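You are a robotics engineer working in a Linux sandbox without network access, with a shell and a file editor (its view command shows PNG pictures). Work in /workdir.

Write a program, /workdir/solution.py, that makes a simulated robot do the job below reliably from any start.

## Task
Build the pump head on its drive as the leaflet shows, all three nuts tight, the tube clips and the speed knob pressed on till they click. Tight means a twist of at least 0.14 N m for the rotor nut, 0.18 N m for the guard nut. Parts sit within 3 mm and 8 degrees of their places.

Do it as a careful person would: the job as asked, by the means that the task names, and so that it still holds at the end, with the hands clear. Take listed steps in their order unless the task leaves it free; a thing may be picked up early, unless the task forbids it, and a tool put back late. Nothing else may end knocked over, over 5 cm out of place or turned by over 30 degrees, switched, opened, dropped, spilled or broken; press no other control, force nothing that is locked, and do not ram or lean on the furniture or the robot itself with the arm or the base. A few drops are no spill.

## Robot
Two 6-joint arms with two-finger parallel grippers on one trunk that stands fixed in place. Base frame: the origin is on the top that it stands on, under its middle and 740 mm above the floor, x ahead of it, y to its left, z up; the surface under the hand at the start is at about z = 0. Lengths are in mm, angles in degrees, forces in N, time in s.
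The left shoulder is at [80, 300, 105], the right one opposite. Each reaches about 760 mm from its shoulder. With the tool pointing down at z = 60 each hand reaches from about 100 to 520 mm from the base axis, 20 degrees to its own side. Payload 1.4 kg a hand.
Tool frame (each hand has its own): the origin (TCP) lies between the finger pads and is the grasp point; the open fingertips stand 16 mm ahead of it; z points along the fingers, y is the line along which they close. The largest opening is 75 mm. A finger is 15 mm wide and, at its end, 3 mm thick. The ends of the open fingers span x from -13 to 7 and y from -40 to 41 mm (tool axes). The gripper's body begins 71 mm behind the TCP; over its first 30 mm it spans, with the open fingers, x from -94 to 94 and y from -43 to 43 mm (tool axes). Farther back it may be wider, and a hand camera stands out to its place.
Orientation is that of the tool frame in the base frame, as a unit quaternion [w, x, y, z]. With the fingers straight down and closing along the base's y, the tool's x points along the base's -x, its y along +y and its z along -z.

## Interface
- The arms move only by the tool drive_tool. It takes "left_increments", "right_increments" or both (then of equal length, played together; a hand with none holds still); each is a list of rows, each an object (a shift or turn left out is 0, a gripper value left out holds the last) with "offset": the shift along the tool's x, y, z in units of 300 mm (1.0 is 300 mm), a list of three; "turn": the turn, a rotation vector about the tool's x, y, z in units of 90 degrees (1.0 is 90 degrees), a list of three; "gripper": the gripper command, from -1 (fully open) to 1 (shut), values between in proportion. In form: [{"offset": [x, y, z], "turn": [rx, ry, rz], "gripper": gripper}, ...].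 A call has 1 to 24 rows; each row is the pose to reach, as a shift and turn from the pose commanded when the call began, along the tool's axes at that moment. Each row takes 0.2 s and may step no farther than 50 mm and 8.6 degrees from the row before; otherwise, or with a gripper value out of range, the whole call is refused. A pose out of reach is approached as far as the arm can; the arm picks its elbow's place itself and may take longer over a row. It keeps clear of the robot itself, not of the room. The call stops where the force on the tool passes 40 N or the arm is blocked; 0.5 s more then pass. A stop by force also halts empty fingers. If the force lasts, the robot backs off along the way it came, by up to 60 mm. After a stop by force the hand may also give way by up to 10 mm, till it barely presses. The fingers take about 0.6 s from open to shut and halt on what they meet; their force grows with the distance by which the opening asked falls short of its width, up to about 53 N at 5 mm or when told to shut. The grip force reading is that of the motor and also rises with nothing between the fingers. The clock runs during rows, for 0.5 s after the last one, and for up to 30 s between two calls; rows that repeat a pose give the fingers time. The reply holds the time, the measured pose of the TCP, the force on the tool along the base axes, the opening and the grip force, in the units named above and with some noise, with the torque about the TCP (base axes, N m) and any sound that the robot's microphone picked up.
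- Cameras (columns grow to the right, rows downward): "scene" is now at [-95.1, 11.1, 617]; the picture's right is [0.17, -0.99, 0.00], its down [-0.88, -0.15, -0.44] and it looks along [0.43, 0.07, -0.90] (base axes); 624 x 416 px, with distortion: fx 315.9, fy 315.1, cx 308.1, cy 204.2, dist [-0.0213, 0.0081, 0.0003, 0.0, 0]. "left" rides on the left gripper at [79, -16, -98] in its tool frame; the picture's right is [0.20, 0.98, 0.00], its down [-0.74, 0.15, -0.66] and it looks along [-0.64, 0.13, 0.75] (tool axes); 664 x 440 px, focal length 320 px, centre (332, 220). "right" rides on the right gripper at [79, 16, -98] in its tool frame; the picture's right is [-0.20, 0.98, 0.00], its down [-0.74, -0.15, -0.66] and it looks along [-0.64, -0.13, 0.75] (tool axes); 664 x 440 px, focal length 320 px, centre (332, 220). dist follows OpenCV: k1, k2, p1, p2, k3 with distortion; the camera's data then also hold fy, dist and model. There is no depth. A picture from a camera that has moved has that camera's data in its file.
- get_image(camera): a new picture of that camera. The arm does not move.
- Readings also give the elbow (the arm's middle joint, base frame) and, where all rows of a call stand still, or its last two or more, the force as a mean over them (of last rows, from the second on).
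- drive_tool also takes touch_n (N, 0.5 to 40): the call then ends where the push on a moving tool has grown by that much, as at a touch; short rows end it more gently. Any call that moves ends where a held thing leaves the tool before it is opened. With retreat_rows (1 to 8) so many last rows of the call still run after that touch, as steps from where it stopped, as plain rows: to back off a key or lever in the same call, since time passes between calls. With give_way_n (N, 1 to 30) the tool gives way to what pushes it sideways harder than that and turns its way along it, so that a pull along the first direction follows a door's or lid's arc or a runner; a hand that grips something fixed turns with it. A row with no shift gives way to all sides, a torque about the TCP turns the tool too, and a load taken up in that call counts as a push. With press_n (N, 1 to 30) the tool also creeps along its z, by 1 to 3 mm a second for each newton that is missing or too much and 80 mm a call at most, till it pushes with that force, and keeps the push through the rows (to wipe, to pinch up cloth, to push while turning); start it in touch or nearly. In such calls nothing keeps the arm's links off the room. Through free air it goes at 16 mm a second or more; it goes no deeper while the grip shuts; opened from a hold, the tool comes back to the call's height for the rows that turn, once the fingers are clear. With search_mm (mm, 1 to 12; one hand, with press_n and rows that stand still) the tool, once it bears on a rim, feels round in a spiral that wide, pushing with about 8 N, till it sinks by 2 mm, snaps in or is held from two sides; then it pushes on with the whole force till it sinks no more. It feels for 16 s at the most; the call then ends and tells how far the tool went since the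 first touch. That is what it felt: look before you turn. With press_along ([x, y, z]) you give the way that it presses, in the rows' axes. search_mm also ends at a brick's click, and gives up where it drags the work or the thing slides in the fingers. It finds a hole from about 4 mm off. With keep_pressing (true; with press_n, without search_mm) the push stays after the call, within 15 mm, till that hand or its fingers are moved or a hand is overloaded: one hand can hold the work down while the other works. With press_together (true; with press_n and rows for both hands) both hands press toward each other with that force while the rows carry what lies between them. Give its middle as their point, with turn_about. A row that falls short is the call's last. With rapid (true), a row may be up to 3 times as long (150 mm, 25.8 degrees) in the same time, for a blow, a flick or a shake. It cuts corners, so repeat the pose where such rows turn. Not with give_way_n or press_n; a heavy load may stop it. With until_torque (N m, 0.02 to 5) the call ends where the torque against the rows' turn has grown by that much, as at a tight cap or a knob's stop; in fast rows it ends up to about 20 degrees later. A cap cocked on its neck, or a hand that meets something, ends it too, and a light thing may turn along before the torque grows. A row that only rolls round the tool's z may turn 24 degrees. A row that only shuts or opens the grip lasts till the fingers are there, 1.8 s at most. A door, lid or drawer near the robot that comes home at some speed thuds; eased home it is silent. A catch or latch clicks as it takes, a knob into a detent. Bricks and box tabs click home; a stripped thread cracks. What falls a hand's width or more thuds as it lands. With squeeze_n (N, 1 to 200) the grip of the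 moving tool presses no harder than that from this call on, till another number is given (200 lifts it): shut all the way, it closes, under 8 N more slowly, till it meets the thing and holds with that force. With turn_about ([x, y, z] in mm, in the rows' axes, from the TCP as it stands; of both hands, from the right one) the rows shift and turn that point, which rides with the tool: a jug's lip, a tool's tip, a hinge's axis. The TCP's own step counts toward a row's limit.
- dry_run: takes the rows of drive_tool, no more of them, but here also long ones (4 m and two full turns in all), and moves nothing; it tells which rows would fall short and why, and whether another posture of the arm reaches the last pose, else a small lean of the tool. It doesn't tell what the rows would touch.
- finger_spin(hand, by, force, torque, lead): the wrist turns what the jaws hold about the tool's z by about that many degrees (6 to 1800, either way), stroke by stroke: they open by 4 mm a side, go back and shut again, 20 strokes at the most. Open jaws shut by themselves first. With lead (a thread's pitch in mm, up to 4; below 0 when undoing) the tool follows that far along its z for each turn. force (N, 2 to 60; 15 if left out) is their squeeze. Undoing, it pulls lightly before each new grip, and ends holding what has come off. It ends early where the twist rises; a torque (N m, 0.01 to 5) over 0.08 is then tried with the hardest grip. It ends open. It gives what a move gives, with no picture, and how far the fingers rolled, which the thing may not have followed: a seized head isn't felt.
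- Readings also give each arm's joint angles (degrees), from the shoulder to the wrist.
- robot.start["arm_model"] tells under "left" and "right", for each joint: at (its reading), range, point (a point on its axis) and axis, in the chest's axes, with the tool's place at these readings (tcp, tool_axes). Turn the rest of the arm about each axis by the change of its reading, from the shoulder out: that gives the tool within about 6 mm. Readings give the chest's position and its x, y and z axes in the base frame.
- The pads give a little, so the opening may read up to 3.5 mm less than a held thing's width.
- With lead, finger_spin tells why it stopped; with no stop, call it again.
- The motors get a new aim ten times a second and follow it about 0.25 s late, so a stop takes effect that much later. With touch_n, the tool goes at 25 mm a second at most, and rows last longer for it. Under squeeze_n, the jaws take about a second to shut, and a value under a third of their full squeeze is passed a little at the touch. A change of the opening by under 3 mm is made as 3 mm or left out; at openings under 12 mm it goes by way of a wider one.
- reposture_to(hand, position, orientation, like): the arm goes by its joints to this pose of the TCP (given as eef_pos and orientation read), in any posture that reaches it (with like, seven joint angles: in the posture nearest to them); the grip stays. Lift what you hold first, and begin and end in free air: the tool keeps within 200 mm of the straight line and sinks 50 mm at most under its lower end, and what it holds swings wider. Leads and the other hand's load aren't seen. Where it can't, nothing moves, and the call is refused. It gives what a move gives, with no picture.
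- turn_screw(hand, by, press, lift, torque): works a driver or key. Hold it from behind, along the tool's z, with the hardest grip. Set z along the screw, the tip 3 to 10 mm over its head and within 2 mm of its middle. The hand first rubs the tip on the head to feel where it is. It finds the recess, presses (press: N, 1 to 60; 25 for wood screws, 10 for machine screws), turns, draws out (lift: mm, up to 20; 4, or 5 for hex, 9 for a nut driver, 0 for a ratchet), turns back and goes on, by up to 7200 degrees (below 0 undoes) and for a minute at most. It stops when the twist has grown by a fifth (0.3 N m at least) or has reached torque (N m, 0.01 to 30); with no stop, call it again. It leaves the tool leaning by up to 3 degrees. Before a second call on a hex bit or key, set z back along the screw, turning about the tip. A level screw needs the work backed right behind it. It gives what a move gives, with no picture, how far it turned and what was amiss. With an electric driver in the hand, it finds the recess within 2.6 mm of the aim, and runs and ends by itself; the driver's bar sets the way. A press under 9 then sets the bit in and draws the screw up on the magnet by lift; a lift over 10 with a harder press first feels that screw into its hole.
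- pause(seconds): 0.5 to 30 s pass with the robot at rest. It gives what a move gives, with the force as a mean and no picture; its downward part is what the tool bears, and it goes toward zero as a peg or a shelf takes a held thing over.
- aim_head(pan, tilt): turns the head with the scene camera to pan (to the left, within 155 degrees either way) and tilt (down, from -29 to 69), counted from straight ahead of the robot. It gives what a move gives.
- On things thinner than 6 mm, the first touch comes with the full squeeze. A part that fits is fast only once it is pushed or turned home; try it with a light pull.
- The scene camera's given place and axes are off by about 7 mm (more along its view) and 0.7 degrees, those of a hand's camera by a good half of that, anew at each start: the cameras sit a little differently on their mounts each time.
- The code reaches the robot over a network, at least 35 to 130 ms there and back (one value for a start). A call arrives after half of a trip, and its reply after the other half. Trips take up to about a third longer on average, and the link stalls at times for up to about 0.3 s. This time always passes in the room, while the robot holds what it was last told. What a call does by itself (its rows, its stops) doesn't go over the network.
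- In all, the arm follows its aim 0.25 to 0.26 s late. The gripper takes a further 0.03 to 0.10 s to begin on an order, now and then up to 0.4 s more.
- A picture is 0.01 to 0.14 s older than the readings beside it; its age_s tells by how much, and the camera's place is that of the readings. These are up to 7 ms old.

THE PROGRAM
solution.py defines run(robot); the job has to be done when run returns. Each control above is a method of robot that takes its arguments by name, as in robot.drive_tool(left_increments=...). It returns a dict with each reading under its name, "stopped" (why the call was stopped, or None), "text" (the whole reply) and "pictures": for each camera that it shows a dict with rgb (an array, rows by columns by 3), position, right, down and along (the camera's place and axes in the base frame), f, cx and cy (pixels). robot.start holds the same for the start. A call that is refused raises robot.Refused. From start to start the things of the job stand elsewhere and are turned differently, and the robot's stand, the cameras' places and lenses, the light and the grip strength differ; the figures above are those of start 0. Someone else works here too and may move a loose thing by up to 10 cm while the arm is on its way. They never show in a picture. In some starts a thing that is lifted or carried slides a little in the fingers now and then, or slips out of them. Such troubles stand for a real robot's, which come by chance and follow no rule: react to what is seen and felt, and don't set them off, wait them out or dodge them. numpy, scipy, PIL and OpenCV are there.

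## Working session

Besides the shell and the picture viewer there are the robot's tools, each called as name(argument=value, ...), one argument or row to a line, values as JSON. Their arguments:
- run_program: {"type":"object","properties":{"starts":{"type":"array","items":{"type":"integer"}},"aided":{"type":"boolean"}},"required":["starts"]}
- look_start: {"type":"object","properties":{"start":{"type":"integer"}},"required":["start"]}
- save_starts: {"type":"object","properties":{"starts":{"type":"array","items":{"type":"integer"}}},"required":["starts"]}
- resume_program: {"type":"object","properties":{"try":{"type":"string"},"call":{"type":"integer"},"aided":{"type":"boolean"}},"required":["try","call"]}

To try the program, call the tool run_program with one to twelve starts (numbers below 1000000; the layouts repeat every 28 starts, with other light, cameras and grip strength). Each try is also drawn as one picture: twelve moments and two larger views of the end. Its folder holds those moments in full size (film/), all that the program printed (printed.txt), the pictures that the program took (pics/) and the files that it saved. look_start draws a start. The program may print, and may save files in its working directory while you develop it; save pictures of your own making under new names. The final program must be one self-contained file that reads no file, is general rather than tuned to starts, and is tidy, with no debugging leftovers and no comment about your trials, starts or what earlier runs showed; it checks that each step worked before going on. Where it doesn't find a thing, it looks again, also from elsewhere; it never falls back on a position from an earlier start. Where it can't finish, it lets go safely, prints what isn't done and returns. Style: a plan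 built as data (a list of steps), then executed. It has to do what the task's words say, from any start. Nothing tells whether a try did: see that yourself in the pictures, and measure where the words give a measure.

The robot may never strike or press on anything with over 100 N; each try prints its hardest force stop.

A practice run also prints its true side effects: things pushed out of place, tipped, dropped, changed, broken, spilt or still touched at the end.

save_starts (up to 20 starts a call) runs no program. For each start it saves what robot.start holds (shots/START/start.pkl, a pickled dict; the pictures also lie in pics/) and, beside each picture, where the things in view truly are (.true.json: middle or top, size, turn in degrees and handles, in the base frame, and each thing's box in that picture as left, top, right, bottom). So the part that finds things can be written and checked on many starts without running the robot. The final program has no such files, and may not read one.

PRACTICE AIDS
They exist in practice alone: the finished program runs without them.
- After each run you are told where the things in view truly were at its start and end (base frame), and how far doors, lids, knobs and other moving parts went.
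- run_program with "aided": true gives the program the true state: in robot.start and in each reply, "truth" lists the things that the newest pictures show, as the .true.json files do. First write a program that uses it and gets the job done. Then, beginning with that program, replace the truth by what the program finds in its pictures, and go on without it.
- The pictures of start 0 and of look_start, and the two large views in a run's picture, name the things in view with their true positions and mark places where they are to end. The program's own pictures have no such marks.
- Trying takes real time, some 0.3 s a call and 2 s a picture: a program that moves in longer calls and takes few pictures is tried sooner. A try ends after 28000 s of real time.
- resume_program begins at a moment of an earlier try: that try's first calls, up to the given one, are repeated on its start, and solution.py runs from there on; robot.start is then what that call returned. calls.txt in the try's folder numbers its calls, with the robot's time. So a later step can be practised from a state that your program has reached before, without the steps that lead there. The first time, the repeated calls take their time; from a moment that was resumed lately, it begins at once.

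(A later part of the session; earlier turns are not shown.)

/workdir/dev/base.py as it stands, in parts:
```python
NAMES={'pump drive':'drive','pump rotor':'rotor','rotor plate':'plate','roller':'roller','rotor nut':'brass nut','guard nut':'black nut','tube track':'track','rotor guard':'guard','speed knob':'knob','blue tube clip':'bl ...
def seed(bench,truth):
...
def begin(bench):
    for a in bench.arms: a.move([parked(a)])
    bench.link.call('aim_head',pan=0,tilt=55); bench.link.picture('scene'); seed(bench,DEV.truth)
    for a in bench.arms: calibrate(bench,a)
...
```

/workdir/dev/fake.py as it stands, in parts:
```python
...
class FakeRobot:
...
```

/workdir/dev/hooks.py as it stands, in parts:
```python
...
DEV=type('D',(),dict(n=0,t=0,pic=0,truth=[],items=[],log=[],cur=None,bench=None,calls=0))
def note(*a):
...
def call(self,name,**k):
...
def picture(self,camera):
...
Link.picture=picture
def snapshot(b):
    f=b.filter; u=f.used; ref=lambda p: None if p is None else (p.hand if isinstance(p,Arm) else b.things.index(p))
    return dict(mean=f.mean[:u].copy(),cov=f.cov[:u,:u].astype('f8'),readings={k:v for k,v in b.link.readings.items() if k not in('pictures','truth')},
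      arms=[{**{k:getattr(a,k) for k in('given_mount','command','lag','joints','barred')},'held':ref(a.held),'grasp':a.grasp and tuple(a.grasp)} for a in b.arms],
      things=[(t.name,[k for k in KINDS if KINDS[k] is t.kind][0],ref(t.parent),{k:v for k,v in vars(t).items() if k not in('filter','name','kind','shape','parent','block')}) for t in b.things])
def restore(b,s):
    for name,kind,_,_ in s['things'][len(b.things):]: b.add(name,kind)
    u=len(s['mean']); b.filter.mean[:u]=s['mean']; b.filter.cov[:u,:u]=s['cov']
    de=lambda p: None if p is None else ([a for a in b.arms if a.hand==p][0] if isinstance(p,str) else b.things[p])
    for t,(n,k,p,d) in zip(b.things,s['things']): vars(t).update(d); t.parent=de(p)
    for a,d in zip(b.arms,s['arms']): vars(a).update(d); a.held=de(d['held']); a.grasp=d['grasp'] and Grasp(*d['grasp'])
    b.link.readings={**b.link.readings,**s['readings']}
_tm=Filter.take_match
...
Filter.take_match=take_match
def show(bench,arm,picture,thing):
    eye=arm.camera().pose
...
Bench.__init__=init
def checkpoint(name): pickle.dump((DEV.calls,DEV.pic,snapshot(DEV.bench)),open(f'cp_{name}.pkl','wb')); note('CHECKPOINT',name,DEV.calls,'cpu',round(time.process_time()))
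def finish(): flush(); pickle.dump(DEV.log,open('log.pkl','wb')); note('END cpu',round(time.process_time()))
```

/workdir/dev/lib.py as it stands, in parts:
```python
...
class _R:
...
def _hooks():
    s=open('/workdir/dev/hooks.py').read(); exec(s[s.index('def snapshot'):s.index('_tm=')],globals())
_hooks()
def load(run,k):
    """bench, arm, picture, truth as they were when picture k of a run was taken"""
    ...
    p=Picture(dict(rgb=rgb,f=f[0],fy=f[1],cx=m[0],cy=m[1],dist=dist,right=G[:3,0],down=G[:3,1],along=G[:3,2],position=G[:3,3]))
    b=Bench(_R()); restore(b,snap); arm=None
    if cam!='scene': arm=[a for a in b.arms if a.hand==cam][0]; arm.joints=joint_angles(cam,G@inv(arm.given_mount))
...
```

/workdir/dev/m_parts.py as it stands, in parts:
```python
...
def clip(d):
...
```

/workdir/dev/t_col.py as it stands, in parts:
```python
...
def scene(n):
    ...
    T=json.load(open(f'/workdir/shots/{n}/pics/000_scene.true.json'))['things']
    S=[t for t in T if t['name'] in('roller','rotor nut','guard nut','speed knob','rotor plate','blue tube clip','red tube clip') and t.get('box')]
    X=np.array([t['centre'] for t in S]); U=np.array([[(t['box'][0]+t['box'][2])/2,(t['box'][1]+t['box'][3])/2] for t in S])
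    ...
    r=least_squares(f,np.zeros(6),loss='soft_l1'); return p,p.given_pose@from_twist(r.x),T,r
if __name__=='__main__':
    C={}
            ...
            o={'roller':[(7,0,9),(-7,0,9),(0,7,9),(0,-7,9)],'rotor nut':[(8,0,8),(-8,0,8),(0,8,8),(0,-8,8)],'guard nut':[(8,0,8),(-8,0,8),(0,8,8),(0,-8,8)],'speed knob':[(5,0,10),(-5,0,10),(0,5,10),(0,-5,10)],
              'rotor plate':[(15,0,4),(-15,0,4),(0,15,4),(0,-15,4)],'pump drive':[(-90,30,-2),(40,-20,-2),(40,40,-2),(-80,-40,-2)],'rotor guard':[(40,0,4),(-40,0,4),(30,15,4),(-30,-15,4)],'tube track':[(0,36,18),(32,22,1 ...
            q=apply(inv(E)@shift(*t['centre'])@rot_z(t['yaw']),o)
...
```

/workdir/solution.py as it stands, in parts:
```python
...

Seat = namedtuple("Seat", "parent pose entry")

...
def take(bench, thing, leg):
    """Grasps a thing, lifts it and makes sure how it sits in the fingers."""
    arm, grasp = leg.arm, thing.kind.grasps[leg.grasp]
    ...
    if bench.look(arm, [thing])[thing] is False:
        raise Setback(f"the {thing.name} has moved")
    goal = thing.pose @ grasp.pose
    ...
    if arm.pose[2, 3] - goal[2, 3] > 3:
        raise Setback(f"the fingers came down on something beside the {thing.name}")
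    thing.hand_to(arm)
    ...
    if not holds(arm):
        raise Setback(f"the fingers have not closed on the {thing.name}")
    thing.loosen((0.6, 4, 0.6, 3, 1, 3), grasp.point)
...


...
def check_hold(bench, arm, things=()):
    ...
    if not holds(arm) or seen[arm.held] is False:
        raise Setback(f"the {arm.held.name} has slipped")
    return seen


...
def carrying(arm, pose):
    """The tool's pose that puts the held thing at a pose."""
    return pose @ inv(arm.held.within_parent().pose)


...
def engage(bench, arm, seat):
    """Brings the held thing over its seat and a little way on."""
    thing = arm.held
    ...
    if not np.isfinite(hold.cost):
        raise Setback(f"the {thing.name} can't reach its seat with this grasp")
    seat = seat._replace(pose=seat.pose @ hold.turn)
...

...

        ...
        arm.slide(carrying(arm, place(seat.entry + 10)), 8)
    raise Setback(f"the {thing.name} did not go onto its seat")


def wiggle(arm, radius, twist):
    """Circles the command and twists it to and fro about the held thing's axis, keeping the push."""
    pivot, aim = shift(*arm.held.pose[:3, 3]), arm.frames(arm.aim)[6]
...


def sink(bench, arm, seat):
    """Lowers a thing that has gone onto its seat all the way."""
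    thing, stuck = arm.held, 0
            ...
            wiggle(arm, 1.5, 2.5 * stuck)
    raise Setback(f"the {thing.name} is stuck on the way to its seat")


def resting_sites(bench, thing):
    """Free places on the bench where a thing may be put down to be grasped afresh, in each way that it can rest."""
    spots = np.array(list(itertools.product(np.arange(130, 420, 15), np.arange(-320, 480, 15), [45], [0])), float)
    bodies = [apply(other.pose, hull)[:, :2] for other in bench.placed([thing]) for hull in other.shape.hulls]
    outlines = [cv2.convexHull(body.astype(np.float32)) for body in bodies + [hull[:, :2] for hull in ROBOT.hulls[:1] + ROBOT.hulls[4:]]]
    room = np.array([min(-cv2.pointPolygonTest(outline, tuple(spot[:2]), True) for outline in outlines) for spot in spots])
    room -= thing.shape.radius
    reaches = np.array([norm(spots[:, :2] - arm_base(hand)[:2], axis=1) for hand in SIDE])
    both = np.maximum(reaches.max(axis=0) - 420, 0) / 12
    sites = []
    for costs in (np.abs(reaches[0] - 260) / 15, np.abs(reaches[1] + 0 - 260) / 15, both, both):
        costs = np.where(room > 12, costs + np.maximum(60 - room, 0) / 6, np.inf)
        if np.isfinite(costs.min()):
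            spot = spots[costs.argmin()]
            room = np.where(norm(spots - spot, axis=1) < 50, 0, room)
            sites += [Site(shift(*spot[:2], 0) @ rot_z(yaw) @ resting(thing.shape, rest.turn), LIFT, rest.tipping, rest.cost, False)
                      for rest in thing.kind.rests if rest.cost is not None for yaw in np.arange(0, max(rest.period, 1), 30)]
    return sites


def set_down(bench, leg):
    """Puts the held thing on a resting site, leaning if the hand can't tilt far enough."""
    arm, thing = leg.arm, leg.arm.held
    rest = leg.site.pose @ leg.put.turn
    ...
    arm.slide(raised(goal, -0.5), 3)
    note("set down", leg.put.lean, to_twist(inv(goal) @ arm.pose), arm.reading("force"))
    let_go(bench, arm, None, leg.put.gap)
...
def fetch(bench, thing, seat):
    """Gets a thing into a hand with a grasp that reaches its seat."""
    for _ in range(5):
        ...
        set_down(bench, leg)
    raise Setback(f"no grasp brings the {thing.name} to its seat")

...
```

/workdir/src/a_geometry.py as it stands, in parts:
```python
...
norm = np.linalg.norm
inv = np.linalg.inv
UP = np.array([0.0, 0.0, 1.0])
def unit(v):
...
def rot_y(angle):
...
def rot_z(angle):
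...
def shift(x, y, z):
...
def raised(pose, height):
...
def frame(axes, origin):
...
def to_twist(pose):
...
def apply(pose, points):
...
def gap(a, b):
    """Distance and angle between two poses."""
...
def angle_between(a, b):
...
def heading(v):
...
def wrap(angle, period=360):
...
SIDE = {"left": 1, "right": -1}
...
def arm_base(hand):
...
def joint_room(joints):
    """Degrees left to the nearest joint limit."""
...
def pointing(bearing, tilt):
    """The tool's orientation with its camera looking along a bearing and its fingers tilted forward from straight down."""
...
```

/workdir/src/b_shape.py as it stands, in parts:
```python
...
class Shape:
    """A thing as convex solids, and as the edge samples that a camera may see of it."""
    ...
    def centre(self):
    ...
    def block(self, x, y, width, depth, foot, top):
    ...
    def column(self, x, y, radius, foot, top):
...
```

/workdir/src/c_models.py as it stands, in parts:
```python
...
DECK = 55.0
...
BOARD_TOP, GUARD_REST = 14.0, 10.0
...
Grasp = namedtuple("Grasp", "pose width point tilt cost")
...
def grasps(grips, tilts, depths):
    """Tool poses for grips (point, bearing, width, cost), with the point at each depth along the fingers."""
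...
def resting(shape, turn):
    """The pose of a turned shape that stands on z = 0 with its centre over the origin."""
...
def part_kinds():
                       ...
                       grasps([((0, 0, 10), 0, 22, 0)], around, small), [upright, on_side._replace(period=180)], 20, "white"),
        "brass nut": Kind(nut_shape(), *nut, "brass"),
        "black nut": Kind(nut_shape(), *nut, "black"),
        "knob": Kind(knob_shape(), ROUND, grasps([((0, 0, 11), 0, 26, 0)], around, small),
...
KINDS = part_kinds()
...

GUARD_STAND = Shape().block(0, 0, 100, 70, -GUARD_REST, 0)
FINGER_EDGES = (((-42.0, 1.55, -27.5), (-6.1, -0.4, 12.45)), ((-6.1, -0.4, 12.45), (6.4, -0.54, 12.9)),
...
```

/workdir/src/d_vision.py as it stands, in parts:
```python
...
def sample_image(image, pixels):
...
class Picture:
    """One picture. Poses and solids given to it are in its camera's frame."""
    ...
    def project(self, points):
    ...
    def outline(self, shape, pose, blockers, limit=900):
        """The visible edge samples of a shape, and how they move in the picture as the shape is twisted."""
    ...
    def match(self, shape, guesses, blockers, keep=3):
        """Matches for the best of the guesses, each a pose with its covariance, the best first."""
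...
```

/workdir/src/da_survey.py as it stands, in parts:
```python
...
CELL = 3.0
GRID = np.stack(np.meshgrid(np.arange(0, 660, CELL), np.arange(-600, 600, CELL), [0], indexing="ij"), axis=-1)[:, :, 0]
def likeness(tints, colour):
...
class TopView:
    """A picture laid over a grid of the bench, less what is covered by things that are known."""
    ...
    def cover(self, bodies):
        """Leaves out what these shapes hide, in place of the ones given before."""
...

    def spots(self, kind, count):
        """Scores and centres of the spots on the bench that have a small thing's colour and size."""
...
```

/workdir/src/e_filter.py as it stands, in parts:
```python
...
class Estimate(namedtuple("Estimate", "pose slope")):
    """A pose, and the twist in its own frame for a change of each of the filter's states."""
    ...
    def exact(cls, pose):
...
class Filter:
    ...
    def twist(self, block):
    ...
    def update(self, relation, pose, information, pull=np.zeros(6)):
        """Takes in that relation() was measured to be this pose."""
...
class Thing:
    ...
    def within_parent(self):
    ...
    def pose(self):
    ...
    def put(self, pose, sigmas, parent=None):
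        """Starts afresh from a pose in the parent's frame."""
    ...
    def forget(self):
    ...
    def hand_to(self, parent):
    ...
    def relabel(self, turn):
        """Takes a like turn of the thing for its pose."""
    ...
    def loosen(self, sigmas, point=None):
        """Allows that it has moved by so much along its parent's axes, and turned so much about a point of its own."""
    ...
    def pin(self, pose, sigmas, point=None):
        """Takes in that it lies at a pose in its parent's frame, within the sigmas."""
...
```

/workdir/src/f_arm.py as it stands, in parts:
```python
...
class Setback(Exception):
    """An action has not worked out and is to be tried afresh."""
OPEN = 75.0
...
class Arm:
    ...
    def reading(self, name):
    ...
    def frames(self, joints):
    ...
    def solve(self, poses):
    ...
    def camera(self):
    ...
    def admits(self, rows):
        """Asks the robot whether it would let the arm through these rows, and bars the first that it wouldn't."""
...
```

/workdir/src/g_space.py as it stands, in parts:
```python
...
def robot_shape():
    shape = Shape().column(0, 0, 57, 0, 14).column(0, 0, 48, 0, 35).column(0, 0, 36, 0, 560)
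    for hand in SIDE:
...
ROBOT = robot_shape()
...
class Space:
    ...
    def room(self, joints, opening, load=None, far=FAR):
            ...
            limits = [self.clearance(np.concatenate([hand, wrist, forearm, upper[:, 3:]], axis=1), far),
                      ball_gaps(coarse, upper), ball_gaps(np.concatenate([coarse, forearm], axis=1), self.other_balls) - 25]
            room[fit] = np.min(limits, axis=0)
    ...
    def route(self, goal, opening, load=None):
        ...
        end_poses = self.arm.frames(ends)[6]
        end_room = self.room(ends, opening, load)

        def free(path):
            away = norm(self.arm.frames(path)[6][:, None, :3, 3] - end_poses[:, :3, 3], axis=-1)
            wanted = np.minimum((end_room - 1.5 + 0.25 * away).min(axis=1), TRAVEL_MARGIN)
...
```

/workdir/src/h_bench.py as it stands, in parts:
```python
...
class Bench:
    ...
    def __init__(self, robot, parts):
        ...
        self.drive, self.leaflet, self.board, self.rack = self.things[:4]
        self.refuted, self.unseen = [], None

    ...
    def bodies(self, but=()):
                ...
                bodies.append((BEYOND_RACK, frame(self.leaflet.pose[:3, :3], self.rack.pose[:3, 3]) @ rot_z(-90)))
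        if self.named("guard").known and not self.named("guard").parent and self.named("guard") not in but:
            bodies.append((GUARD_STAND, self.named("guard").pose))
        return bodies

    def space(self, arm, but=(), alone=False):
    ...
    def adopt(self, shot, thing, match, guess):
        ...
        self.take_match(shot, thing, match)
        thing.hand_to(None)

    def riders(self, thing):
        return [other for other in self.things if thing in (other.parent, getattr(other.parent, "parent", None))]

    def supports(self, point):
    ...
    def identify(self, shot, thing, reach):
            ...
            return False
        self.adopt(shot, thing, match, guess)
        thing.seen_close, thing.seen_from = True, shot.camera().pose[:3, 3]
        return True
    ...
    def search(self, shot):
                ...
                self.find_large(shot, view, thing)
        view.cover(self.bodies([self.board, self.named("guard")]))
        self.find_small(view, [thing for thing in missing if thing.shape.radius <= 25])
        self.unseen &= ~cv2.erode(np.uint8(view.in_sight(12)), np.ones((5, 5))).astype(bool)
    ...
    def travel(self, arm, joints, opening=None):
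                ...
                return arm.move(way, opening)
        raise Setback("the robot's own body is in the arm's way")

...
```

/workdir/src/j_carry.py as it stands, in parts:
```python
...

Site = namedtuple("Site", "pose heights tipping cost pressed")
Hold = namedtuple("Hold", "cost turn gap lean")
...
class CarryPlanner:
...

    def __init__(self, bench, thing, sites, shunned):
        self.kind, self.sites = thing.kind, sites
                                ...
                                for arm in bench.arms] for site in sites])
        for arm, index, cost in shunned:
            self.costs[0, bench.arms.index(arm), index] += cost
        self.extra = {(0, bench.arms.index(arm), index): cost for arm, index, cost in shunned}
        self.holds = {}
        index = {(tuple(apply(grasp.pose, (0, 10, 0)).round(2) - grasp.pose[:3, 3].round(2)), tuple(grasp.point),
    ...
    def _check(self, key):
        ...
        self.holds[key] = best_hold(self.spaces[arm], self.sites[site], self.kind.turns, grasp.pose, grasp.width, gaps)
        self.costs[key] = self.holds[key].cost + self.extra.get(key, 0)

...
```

```bash
cd /workdir; python - <<'E'
s=open('src/h_bench.py').read()
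s=s.replace('''        if self.named("guard").known and not self.named("guard").parent and self.named("guard") not in but:
            bodies.append((GUARD_STAND, self.named("guard").pose))
        return bodies
''','''        return bodies + ([(GUARD_STAND, self.stand)] if self.stand is not None else [])
''')
s=s.replace("self.refuted, self.unseen = [], None","self.refuted, self.unseen, self.stand = [], None, None")
s=s.replace('''        thing.hand_to(None)

    def riders''','''        thing.hand_to(None)
        if thing.name == "guard" and thing.pose[2, 3] > GUARD_REST / 2:
            self.stand = thing.pose

    def riders''')
s=s.replace('''        self.adopt(shot, thing, match, guess)
        thing.seen_close''','''        if thing.shape.radius <= 25 and self.top_view(shot).likeliest_colour(thing.shape, match.pose) != thing.kind.colour:
            return False
        self.adopt(shot, thing, match, guess)
        thing.seen_close''')
s=s.replace('''        view.cover(self.bodies([self.board, self.named("guard")]))
''','''        view.cover([body for body in self.bodies([self.board, self.named("guard")]) if body[0] is not GUARD_STAND])
''')
open('src/h_bench.py','w').write(s)
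s=open('src/c_models.py').read()
s=s.replace("GUARD_STAND = Shape().block(0, 0, 100, 70, -GUARD_REST, 0)","GUARD_STAND = Shape().block(0, 0, 90, 12, -GUARD_REST, 0).block(-45, 0, 14, 62, -GUARD_REST, 0).block(45, 0, 14, 62, -GUARD_REST, 0)")
open('src/c_models.py','w').write(s)
s=open('src/da_survey.py').read()
s=s.replace('''    def spots(self''','''    def likeliest_colour(self, shape, pose):
        """Which of the small things' colours fills the outline of a shape, posed in the camera's frame."""
        shares = np.random.default_rng(0).dirichlet(np.full(len(shape.corners), 3 / len(shape.corners)), 150)
        pixels = self.picture.project(apply(pose, shares @ shape.corners))[None]
        tints = sample_image(self.tints, pixels)[sample_image(self.uncovered, pixels) > 0]
        return max(("bench", "grey", "black", "white", "brass", "blue", "red"),
                   key=lambda colour: likeness(tints, colour).sum() * (0.4 if colour == "bench" else 1))

    def spots(self''')
open('src/da_survey.py','w').write(s)
s=open('src/g_space.py').read()
s=s.replace(".column(0, 0, 36, 0, 560)",".column(0, 0, 36, 0, 150).column(0, 0, 50, 150, 560)")
s=s.replace("ball_gaps(coarse, upper), ","ball_gaps(coarse, upper) - 18, ")
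s=s.replace('''        end_room = self.room(ends, opening, load)
''','''        end_room = self.room(ends, opening, load)
        if end_room[1] < -3:
            raise Setback("there is no room for the arm where it is to go")
''')
open('src/g_space.py','w').write(s)
s=open('src/j_carry.py').read()
s=s.replace('Site = namedtuple("Site", "pose heights tipping cost pressed")','Site = namedtuple("Site", "pose heights tipping cost")')
s=s.replace("def __init__(self, bench, thing, sites, shunned):","def __init__(self, bench, thing, sites):")
a=s.index("        for arm, index, cost in shunned"); b=s.index("        self.holds = {}")
s=s[:a]+'''        self.extra = np.zeros(self.costs.shape)
        for arm, shunned in thing.shunned:
            distances, angles = gap(shunned, sites[0].pose @ self.kind.turns[:, None] @ poses)
            self.extra[0, bench.arms.index(arm)] += 12 * np.exp(-(distances / 6 + angles / 15).min(axis=0))
        self.costs += self.extra
'''+s[b:]
s=s.replace("self.extra.get(key, 0)","self.extra[key]")
s+='''

def resting_sites(bench, thing):
    """Free places on the bench where a thing may be put down to be grasped afresh, in each way that it can rest."""
    spots = GRID[::5, ::5].reshape(-1, 3)
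    spots = spots[spots[:, 0] > 110]
    hulls = [apply(pose, hull) for shape, pose in bench.bodies([thing]) + [(ROBOT, np.eye(4))] for hull in shape.hulls]
    floor = np.ones(GRID.shape[:2], np.uint8)
    for hull in hulls:
        if hull[:, 2].min() < 100:
            cv2.fillConvexPoly(floor, cv2.convexHull(np.int32((hull - GRID[0, 0])[:, 1::-1] / CELL)), 0)
    room = np.where(GRID[..., 0] > 110, CELL * cv2.distanceTransform(floor, cv2.DIST_L2, 5) - thing.shape.radius, 0)
    left, right = (norm(GRID - arm_base(hand) * (1, 1, 0), axis=-1) for hand in SIDE)
    sites = []
    for reaches in (left, right, np.maximum(left, right) - 90, np.maximum(left, right) - 90):
        costs = np.where(room > 12, np.abs(reaches - 270) / 15 + np.maximum(70 - room, 0) / 6, np.inf)
        if np.isfinite(costs.min()):
            spot = GRID[np.unravel_index(costs.argmin(), costs.shape)]
            room = np.where(norm(GRID - spot, axis=-1) < 60, 0, room)
            sites += [Site(shift(*spot) @ rot_z(yaw) @ resting(thing.shape, rest.turn), LIFT, rest.tipping, rest.cost)
                      for rest in thing.kind.rests if rest.cost is not None for yaw in np.arange(0, max(rest.period, 1), 30)]
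    return sites
'''
s=s.replace('''    spots = GRID[::5, ::5].reshape(-1, 3)
    spots = spots[spots[:, 0] > 110]
''','')
open('src/j_carry.py','w').write(s)
E
cat > src/k_skills.py <<'E'


# ---------------------------------------------------------------- taking and putting

Seat = namedtuple("Seat", "parent pose entry")


def seat_site(seat):
    return Site(seat.parent.pose @ seat.pose, (3, 8, seat.entry / 2 + 8, seat.entry + 14), 0, 0)


def get_bearings(bench):
    """Finds what stands on the bench, and learns each arm's errors by looking at the drive from several sides."""
    for arm in bench.arms:
        bench.see_fingers(bench.shoot(arm))
        if not np.allclose(arm.joints, parked(arm), atol=10):
            arm.move([np.r_[arm.aim[0], parked(arm)[1:]], parked(arm)], OPEN)
    bench.link.call("aim_head", pan=0, tilt=55)
    bench.link.call("pause", seconds=1)
    bench.hunt(bench.drive)
    for arm in bench.arms:
        earlier, middle = [], apply(bench.drive.pose, [(-10, 0, DECK + 5)])
        for distance in (280, 240, 200, 220):
            shot = bench.shoot(bench.go_to_view(middle, distance, earlier, [arm], [bench.drive]))
            if not bench.see(shot, bench.drive):
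                raise Setback("the drive is not where it was seen")
            bench.see_fingers(shot)
            for fixture in bench.placed()[1:4]:
                bench.see(shot, fixture)
    bench.drive.seen_close = True
    bench.survey()


def inspect(bench, thing):
    """Looks at a loose thing from close by until it is clear how it lies, and at what lies around it."""
    for _ in range(5):
        if not thing.known:
            bench.hunt(thing)
        earlier = []
        for reach in (6, 14):
            shot = bench.view(thing, 150 + 1.2 * thing.shape.radius, earlier)
            for fixture in bench.placed():
                if fixture.name in FIXTURES:
                    bench.see(shot, fixture)
            if bench.identify(shot, thing, reach):
                for other in bench.placed(bench.things[:4]):
                    if not other.seen_close and norm(other.centre - thing.centre) < 130:
                        bench.identify(shot, other, 6)
                return
        if not thing.seen_close:
            bench.refuted.append((thing.kind, thing.centre))
        thing.forget()
    raise Setback(f"the {thing.name} was not found")


def take(bench, thing, leg, lift):
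    """Grasps a thing, lifts it and makes sure how it sits in the fingers."""
    arm, grasp = leg.arm, thing.kind.grasps[leg.grasp]
    thing.relabel(leg.take.turn)
    goal = thing.pose @ grasp.pose
    thing.shunned.append((arm, goal))
    over = np.clip(apply(thing.pose, thing.shape.corners)[:, 2].max() + 5 - apply(goal, (0, 0, 14))[2], 12, 30)
    bench.travel(arm, arm.solve(raised(goal, LIFT[-1])), min(grasp.width + 2 * leg.take.gap, OPEN))
    if not arm.admits(arm.line_rows(goal, 10)):
        raise Setback("the robot's own body is in the arm's way")
    tolerance = 0.6 + leg.take.gap / 7
    for attempt in range(3):
        arm.settle(raised(goal, over), tolerance=tolerance if attempt else 2.5, tries=3)
        if bench.look(arm, [thing])[thing] is False:
            raise Setback(f"the {thing.name} has moved")
        goal = thing.pose @ grasp.pose
        if norm((arm.pose - goal)[:2, 3]) < 2.5 * tolerance:
            break
    if norm((arm.pose - goal)[:2, 3]) > tolerance:
        arm.settle(raised(goal, over), tolerance=0.7 * tolerance, tries=3)
    arm.slide(goal, 6)
    short = arm.pose[2, 3] - goal[2, 3]
    if short > 0.8:
        arm.slide(raised(goal, -min(short, 3)), 3)
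    note("grasp", to_twist(inv(goal) @ arm.pose), arm.reading("force"))
    if arm.pose[2, 3] - goal[2, 3] > 3:
        raise Setback(f"the fingers came down on something beside the {thing.name}")
    thing.hand_to(arm)
    arm.held, arm.grasp = thing, grasp
    arm.grip(0, thing.kind.squeeze)
    if not holds(arm):
        raise Setback(f"the fingers have not closed on the {thing.name}")
    thing.loosen((0.6, 4, 0.6, 3, 1, 3), grasp.point)
    thing.pin(inv(grasp.pose), (50, 0.3, 50, 0.7, 50, 0.7), grasp.point)
    arm.slide(raised(goal, lift), 15)
    check_hold(bench, arm)
    thing.shunned.clear()


def holds(arm):
    return -4.5 < arm.opening - arm.grasp.width < 2.5


def check_hold(bench, arm, things=()):
    seen = bench.look(arm, [arm.held, *things])
    if not holds(arm) or seen[arm.held] is False:
        raise Setback(f"the {arm.held.name} has slipped")
    return seen


def let_go(arm, parent, gap_=3, lift=45):
    arm.held.hand_to(parent)
    arm.held = None
    arm.grip(min(arm.grasp.width + 2 * gap_, OPEN))
    arm.slide(raised(arm.pose, lift), 12)


def carrying(arm, pose):
    """The tool's pose that puts the held thing at a pose."""
    return pose @ inv(arm.held.within_parent().pose)


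def set_down(bench, leg):
    """Puts the held thing on a resting site, leaning if the hand can't tilt far enough."""
    arm, thing = leg.arm, leg.arm.held
    rest = leg.site.pose @ leg.put.turn
    goal = carrying(arm, rest)
    pivot = apply(inv(goal), apply(rest, arm.grasp.point))
    goal = goal @ shift(*pivot) @ rot_y(-leg.put.lean) @ shift(*-pivot)
    goal = raised(goal, -apply(goal @ thing.within_parent().pose, thing.shape.corners)[:, 2].min())
    bench.travel(arm, arm.solve(raised(goal, LIFT[-1])))
    arm.settle(raised(goal, 12), tolerance=1.5, tries=2)
    arm.slide(raised(goal, -1), 4)
    note("set down", leg.put.lean, to_twist(inv(goal) @ arm.pose), arm.reading("force"))
    let_go(arm, None, leg.put.gap)
    thing.put(rest, (4, 4, 1, 3, 3, 5))
    thing.seen_from = thing.centre + 500 * UP


def fetch(bench, thing, seat):
    """Gets a thing into a hand with a grasp that reaches its seat."""
    for _ in range(6):
        inspect(bench, thing)
        start, end = Site(thing.pose, LIFT, 0, 0), seat_site(seat)
        leg, cost = CarryPlanner(bench, thing, [start, end]).first_leg()
        if cost > 2 * LEG_COST + 8:
            leg, cost = CarryPlanner(bench, thing, [start, *resting_sites(bench, thing), end]).first_leg()
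        if leg is None:
            break
        note("leg", leg.arm.hand, thing.kind.grasps[leg.grasp][1:], round(cost, 1), leg.take.gap, leg.put.lean, leg.site.pose[:3, 3])
        take(bench, thing, leg, LIFT[-1])
        if leg.site is end:
            return leg.arm
        set_down(bench, leg)
    raise Setback(f"no grasp brings the {thing.name} to its seat")


# ---------------------------------------------------------------- fitting

SEARCH = [(0, 0), (0, 0), (1.2, 0), (-1.2, 0), (0, 1.0), (0, -1.0), (2.4, 0), (-2.4, 0)]


def engage(bench, arm, seat):
    """Brings the held thing over its seat and a little way on."""
    thing = arm.held
    hold = best_hold(bench.space(arm, alone=True), seat_site(seat), thing.kind.turns,
                     inv(thing.within_parent().pose), arm.grasp.width, (3, 1))
    if not np.isfinite(hold.cost):
        raise Setback(f"the {thing.name} can't reach its seat with this grasp")
    seat = seat._replace(pose=seat.pose @ hold.turn)
    family = list(dict.fromkeys([bench.drive, seat.parent]))

    def place(height):
        return raised(seat.parent.pose @ seat.pose, height)

    def height():
        return thing.pose[2, 3] - place(0)[2, 3]

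    def hover(pose, tolerance):
        arm.settle(carrying(arm, pose), thing.within_parent().pose[:3, 3], tolerance)
        if check_hold(bench, arm, family)[bench.drive] is False:
            raise Setback("the drive has moved")

    bench.travel(arm, arm.solve(carrying(arm, place(seat.entry + 16))))
    hover(place(seat.entry + 10), 1.5)
    for ahead, aside in SEARCH:
        for _ in range(4):
            offset = shift(*(-unit(arm.pose[:3, 0] * (1, 1, 0)) * ahead + unit(arm.pose[:3, 1] * (1, 1, 0)) * aside))
            hover(offset @ place(seat.entry + 4), 0.45)
            miss = to_twist(inv(offset @ place(seat.entry + 4)) @ thing.pose)
            note("miss", miss)
            if norm(miss[:2]) < 0.6 and norm(miss[3:]) < 1.2:
                break
        arm.slide(carrying(arm, offset @ place(seat.entry - 8)), 3)
        note("down", to_twist(inv(place(seat.entry)) @ thing.pose), arm.reading("force"))
        if height() < seat.entry - 4:
            return seat
        wiggle(arm, 2.0, 0)
        note("wiggled", to_twist(inv(place(seat.entry)) @ thing.pose), arm.reading("force"))
        if height() < seat.entry - 4:
            return seat
        arm.slide(carrying(arm, place(seat.entry + 10)), 8)
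    raise Setback(f"the {thing.name} did not go onto its seat")


def wiggle(arm, radius, twist):
    """Circles the command and twists it to and fro about the held thing's axis, keeping the push."""
    pivot, aim = shift(*arm.held.pose[:3, 3]), arm.frames(arm.aim)[6]
    turns = np.radians(np.arange(1, 13) * 60)
    swell = np.minimum(np.arange(1, 13) / 2, 1) * np.minimum(np.arange(11, -1, -1) / 4, 1)
    moves = shift(radius * swell * np.cos(turns), radius * swell * np.sin(turns), 0) @ pivot @ rot_z(twist * swell * np.sin(turns * 0.75))
    arm.play_rows(arm.solve(moves @ inv(pivot) @ aim))


def sink(bench, arm, seat):
    """Lowers a thing that has gone onto its seat all the way."""
    thing, stuck = arm.held, 0
    home = seat.parent.pose @ seat.pose
    while stuck < 4:
        height = thing.pose[2, 3] - home[2, 3]
        goal = max(height - 15, -3)
        arm.slide(carrying(arm, raised(home, goal)), 5)
        reached = thing.pose[2, 3] - home[2, 3]
        note("sink", round(goal, 1), to_twist(inv(home) @ thing.pose), arm.reading("force"))
        if reached < 2.2:
            return
        if reached > goal + 5:
            stuck += 1
            wiggle(arm, 1.5, 2.5 * stuck)
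    raise Setback(f"the {thing.name} is stuck on the way to its seat")


def fit(bench, thing, seat):
    arm = fetch(bench, thing, seat)
    seat = engage(bench, arm, seat)
    sink(bench, arm, seat)
    let_go(arm, seat.parent)
    thing.loosen((1, 1, 2, 2, 2, 2))
    thing.pin(seat.pose, (0.25, 0.25, 1, 0.4, 0.4, 3))
    note("placed", bench.look(arm, [bench.drive, thing]).values(), to_twist(inv(seat.pose) @ thing.within_parent().pose))
    return arm


# ---------------------------------------------------------------- screwing

Sweep = namedtuple("Sweep", "arm tilt bearings")


def nut_grip(nut_pose, bearings, tilt):
    return shift(*apply(nut_pose, (0, 0, 11.5))) @ pointing(bearings, tilt) @ shift(0, 0, -8)


def best_sweep(bench, nut, home):
    """The arm, the tilt and the bearings, in clockwise order, that turn a nut farthest in one stroke."""
    bearings, best = np.arange(350, -360, -10.0), (0, None)
    for arm in bench.arms:
        space = bench.space(arm, [nut], alone=True)
        for tilt in (0, 10, -10, 20, 30):
            joints = arm.solve(raised(nut_grip(home, bearings, tilt), np.array([[0], [7], [30]])))
            fit = (joint_room(joints[:2]).min(axis=0) > 6) & (space.room(joints[0], 42, far=6) > 2)
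            for good, run in itertools.groupby(range(len(bearings)), fit.__getitem__):
                run = list(run)
                if good and joint_room(joints[2, run]).max() > 4:
                    best = max(best, (len(run) - abs(tilt) / 4, Sweep(arm, tilt, bearings[run])), key=lambda option: option[0])
    if best[0] < 3:
        raise Setback(f"the hands have no room to turn the {nut.name}")
    return best[1]
E
cat > src/m_plan.py <<'E'


# ---------------------------------------------------------------- the plan

PARTS = [("rotor", "rotor"), *[(f"roller {i}", "roller") for i in (1, 2, 3, 4)], ("plate", "plate"), ("rotor nut", "brass nut"),
         ("track", "track"), ("blue clip", "blue clip"), ("red clip", "red clip"), ("guard", "guard"),
         ("guard nut 1", "black nut"), ("guard nut 2", "black nut"), ("knob", "knob")]
E
python - <<'E'
s=open('/workdir/dev/hooks.py').read()
a=s.index("def snapshot"); b=s.index("_tm=")
s=s[:a]+'''def snapshot(b):
    f=b.filter; u=f.used; ref=lambda p: None if p is None else (p.hand if isinstance(p,Arm) else b.things.index(p))
    return dict(mean=f.mean[:u].copy(),cov=f.cov[:u,:u].astype('f8'),readings={k:v for k,v in b.link.readings.items() if k not in('pictures','truth')},stand=b.stand,
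      arms=[{**{k:getattr(a,k) for k in('given_mount','command','lag','joints','barred')},'held':ref(a.held),'grasp':a.grasp and tuple(a.grasp)} for a in b.arms],
      things=[(ref(t.parent),{k:v for k,v in vars(t).items() if k not in('filter','name','kind','shape','parent','block','shunned')}) for t in b.things])
def restore(b,s):
    u=len(s['mean']); b.filter.mean[:u]=s['mean']; b.filter.cov[:u,:u]=s['cov']; b.stand=s['stand']
    de=lambda p: None if p is None else ([a for a in b.arms if a.hand==p][0] if isinstance(p,str) else b.things[p])
    for t,(p,d) in zip(b.things,s['things']): vars(t).update(d); t.parent=de(p)
    for a,d in zip(b.arms,s['arms']): vars(a).update(d); a.held=de(d['held']); a.grasp=d['grasp'] and Grasp(*d['grasp'])
    b.link.readings={**b.link.readings,**s['readings']}
'''+s[b:]
a=s.index("def show("); b=s.index("def checkpoint")
s=s[:a]+'''def show(bench,shot,thing):
    if thing.known: DEV.items.append(shot.picture.outline(thing.shape,inv(shot.camera().pose)@thing.pose,bench.blockers(shot,thing.shape,thing.pose,[thing])).pixels)
_see=Bench.see
def see(self,shot,thing,*a,**k):
    DEV.last=None; r=_see(self,shot,thing,*a,**k)
    if r is not None: show(self,shot,thing); note('   see',thing.name,r,*((round(DEV.last[0].quality,2),round(DEV.last[0].share,2),DEV.last[1].round(1)) if DEV.last else ()))
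    return r
Bench.see=see
_id=Bench.identify; _bg=Bench.best_guess; _lc=TopView.likeliest_colour
def bg(self,*a): r=_bg(self,*a); DEV.q=r[0] and (round(float(r[0].quality),2),round(float(r[0].share),2)); DEV.col=None; return r
def lc(self,*a): DEV.col=_lc(self,*a); return DEV.col
Bench.best_guess=bg; TopView.likeliest_colour=lc
def identify(self,shot,thing,*a,**k):
    r=_id(self,shot,thing,*a,**k); show(self,shot,thing); note('   identify',thing.name,r,DEV.q,DEV.col,thing.centre.round(1),'tilt',angle_between(thing.pose[:3,2],UP).round()); return r
Bench.identify=identify
_se=Bench.search
def search(self,shot):
    m=[t for t in self.things if not t.known]; _se(self,shot)
    for t in m: show(self,shot,t)
    note('   search',' '.join(f'{t.name}:'+(f'{t.centre[0]:.0f},{t.centre[1]:.0f}' if t.known else 'MISSING') for t in m))
Bench.search=search
_init=Bench.__init__
def init(self,*a): _init(self,*a); DEV.bench=self
Bench.__init__=init
'''+s[b:]
open('/workdir/dev/hooks.py','w').write(s)
s=open('/workdir/dev/lib.py').read().replace("Bench(_R())","Bench(_R(),PARTS)")
open('/workdir/dev/lib.py','w').write(s)
E
cat > dev/t_sv.py <<'E'
from fake import *
from t_col import scene
import lib
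N={'pump drive':'drive','pump rotor':'rotor','rotor plate':'plate','roller':'roller','rotor nut':'brass nut','guard nut':'black nut','tube track':'track','rotor guard':'guard','speed knob':'knob','blue tube clip':'blue clip','red tube clip':'red clip','peg board':'board'}
def judge(b,T):
    out=[]
    for t in b.things:
        tr=[x for x in T if N.get(x['name']) and KINDS[N[x['name']]] is t.kind]
        if not t.known: out.append(t.name.replace(' ','')+':-')
        elif tr:
            e=min(norm(t.centre[:2]-x['centre'][:2]) for x in tr); y=wrap(heading(t.pose[:3,0])-tr[0]['yaw'],t.kind.rests[0].period or 1) if t.shape.radius>25 else 0
            if e>14 or abs(y)>12: out.append(f"{t.name.replace(' ','').upper()}:{t.centre[0]:.0f},{t.centre[1]:.0f}y{y:.0f}")
        else: out.append(f'{t.name}({t.pose[0,3]:.0f},{t.pose[1,3]:.0f},{heading(t.pose[:3,0]):.0f})')
    return ' '.join(out)
if __name__=='__main__':
  for n in sys.argv[1:]:
    if n.isdigit(): p,E,T,r=scene(int(n)); b=Bench(FakeRobot(n),PARTS)
    else:
        cam,rgb,G,f,m,dist,snap,T=pickle.load(open(glob.glob(f'/workdir/runs/{n}/k001.pkl')[0],'rb'))
        p=Picture(dict(rgb=rgb,f=f[0],fy=f[1],cx=m[0],cy=m[1],dist=dist,right=G[:3,0],down=G[:3,1],along=G[:3,2],position=G[:3,3])); E=G; b=Bench(FakeRobot(1),PARTS)
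        for a in b.arms: a.joints=np.array([50.*SIDE[a.hand],2,-2,-25,0,0])
    b.unseen=np.ones(GRID.shape[:2],bool); t0=time.time()
    b.search(Shot(p,lambda: Estimate.exact(E)@b.filter.twist(b.head_mount),None)); print(n,judge(b,T),f't{time.time()-t0:.0f}')
E
cd dev; python t_sv.py 011_start4 011_start57 011_start60 011_start1 011_start29 011_start32 010_start1 010_start4
```

```text
011_start4 drive:- leaflet:- board:- rack(315,-438,2) rotor:- ROLLER1:471,-443y0 ROLLER2:561,-525y0 ROLLER3:263,-446y0 ROLLER4:519,-579y0 rotornut:- redclip:- guard:- GUARDNUT1:284,-298y0 guardnut2:- KNOB:392,-440y0 t6
011_start57 drive:- leaflet:- board:- rack(360,-521,2) rotor:- ROLLER1:471,-443y0 ROLLER2:266,-455y0 ROLLER3:561,-525y0 ROLLER4:272,-485y0 PLATE:283,387y1 rotornut:- TRACK:463,386y63 blueclip:- guard:- GUARDNUT2:287,-377y0 KNOB:453,-528y0 t6
011_start60 drive:- leaflet:- board(351,-334,-0) rack(397,-591,-1) rotor:- ROLLER1:266,-449y0 ROLLER2:468,-440y0 ROLLER3:242,-443y0 ROLLER4:328,-380y0 rotornut:- redclip:- guard:- GUARDNUT1:273,-298y0 GUARDNUT2:278,-368y0 KNOB:323,-552y0 t7
011_start1 drive:- leaflet(497,-358,-0) board:- rack(319,-452,1) rotor:- ROLLER1:272,-455y0 ROLLER2:248,-449y0 ROLLER3:471,-449y0 ROLLER4:389,-398y0 plate:- rotornut:- track:- blueclip:- guard:- guardnut2:- KNOB:407,-446y0 t8
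011_start29 drive:- leaflet:- board:- rack(314,-512,1) rotor:- ROLLER1:552,-522y0 ROLLER2:468,-437y0 ROLLER3:257,-446y0 ROLLER4:531,-522y0 rotornut:- TRACK:475,382y28 blueclip:- guard:- GUARDNUT2:374,-434y0 KNOB:389,-437y0 t7
011_start32 drive:- leaflet:- board:- rack(308,-442,1) rotor:- ROLLER1:468,-449y0 ROLLER2:555,-534y0 ROLLER3:260,-455y0 ROLLER4:513,-588y0 rotornut:- redclip:- guard:- GUARDNUT1:278,-304y0 guardnut2:- KNOB:392,-452y0 t7
010_start1 drive:- leaflet(492,-337,-3) board:- rack(315,-448,2) rotor:- ROLLER1:263,-452y0 ROLLER2:242,-449y0 roller3:- roller4:- plate:- rotornut:- track:- blueclip:- guard:- guardnut2:- KNOB:401,-446y0 t8
010_start4 drive:- leaflet:- board:- rack(355,-526,0) rotor:- ROLLER1:272,-449y0 ROLLER2:471,-443y0 ROLLER3:561,-525y0 ROLLER4:519,-579y0 rotornut:- redclip:- guard:- GUARDNUT1:284,-298y0 GUARDNUT2:290,-374y0 KNOB:401,-437y0 t8
```

```bash
cd /workdir; ls; ls src dev; wc -l src/* dev/*.py; cat build.sh
```

```text
build.sh
dev
pics
runs
shots
solution.py
src
start0
dev:
__pycache__
a10.py
a9.py
base.py
cal14.pkl
calib.pkl
crop.py
drive_dims.pkl
dryX.pkl
dryfit.py
edgefit.py
fake.py
fingviews.pkl
hooks.py
kin0.py
lib.py
m_arm.py
m_arm2.py
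m_arm3.py
m_drive.py
m_drive2.py
m_fing.py
m_fing2.py
m_grip.py
m_grip2.py
m_parts.py
mont.py
mounts.pkl
sheet.py
sheet0.png
sheet12.png
sheet18.png
sheet24.png
sheet6.png
show.py
t_col.py
t_leaf.py
t_plan.py
t_self.py
t_self2.py
t_self3.py
t_sv.py
t_vis.py
v.png
x1.py
x2.py
xlib.py
z2.py
z3.py
zoom.py

src:
a_geometry.py
b_shape.py
c_models.py
d_vision.py
da_survey.py
e_filter.py
f_arm.py
g_space.py
h_bench.py
j_carry.py
k_skills.py
m_plan.py
   184 src/a_geometry.py
   124 src/b_shape.py
   233 src/c_models.py
   160 src/d_vision.py
   155 src/da_survey.py
   140 src/e_filter.py
   207 src/f_arm.py
   119 src/g_space.py
   311 src/h_bench.py
   124 src/j_carry.py
   262 src/k_skills.py
     7 src/m_plan.py
    15 dev/a10.py
    14 dev/a9.py
    28 dev/base.py
    18 dev/crop.py
    19 dev/dryfit.py
    86 dev/edgefit.py
     4 dev/fake.py
    72 dev/hooks.py
    16 dev/kin0.py
    29 dev/lib.py
    38 dev/m_arm.py
    25 dev/m_arm2.py
    28 dev/m_arm3.py
    31 dev/m_drive.py
    33 dev/m_drive2.py
    16 dev/m_fing.py
    35 dev/m_fing2.py
     8 dev/m_grip.py
    25 dev/m_grip2.py
    65 dev/m_parts.py
    11 dev/mont.py
    14 dev/sheet.py
    13 dev/show.py
    26 dev/t_col.py
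    22 dev/t_leaf.py
    22 dev/t_plan.py
    21 dev/t_self.py
    23 dev/t_self2.py
    19 dev/t_self3.py
    23 dev/t_sv.py
    13 dev/t_vis.py
    27 dev/x1.py
    56 dev/x2.py
    92 dev/xlib.py
    10 dev/z2.py
    13 dev/z3.py
    15 dev/zoom.py
  3051 total
#!/bin/bash
# build.sh [tail.py]: with a tail, a development build
cd /workdir; cat src/*.py > solution.py
if [ -n "$1" ]; then cat dev/hooks.py dev/base.py $1 >> solution.py; fi
python -c "import ast;ast.parse(open('solution.py').read())" && wc -l solution.py
```

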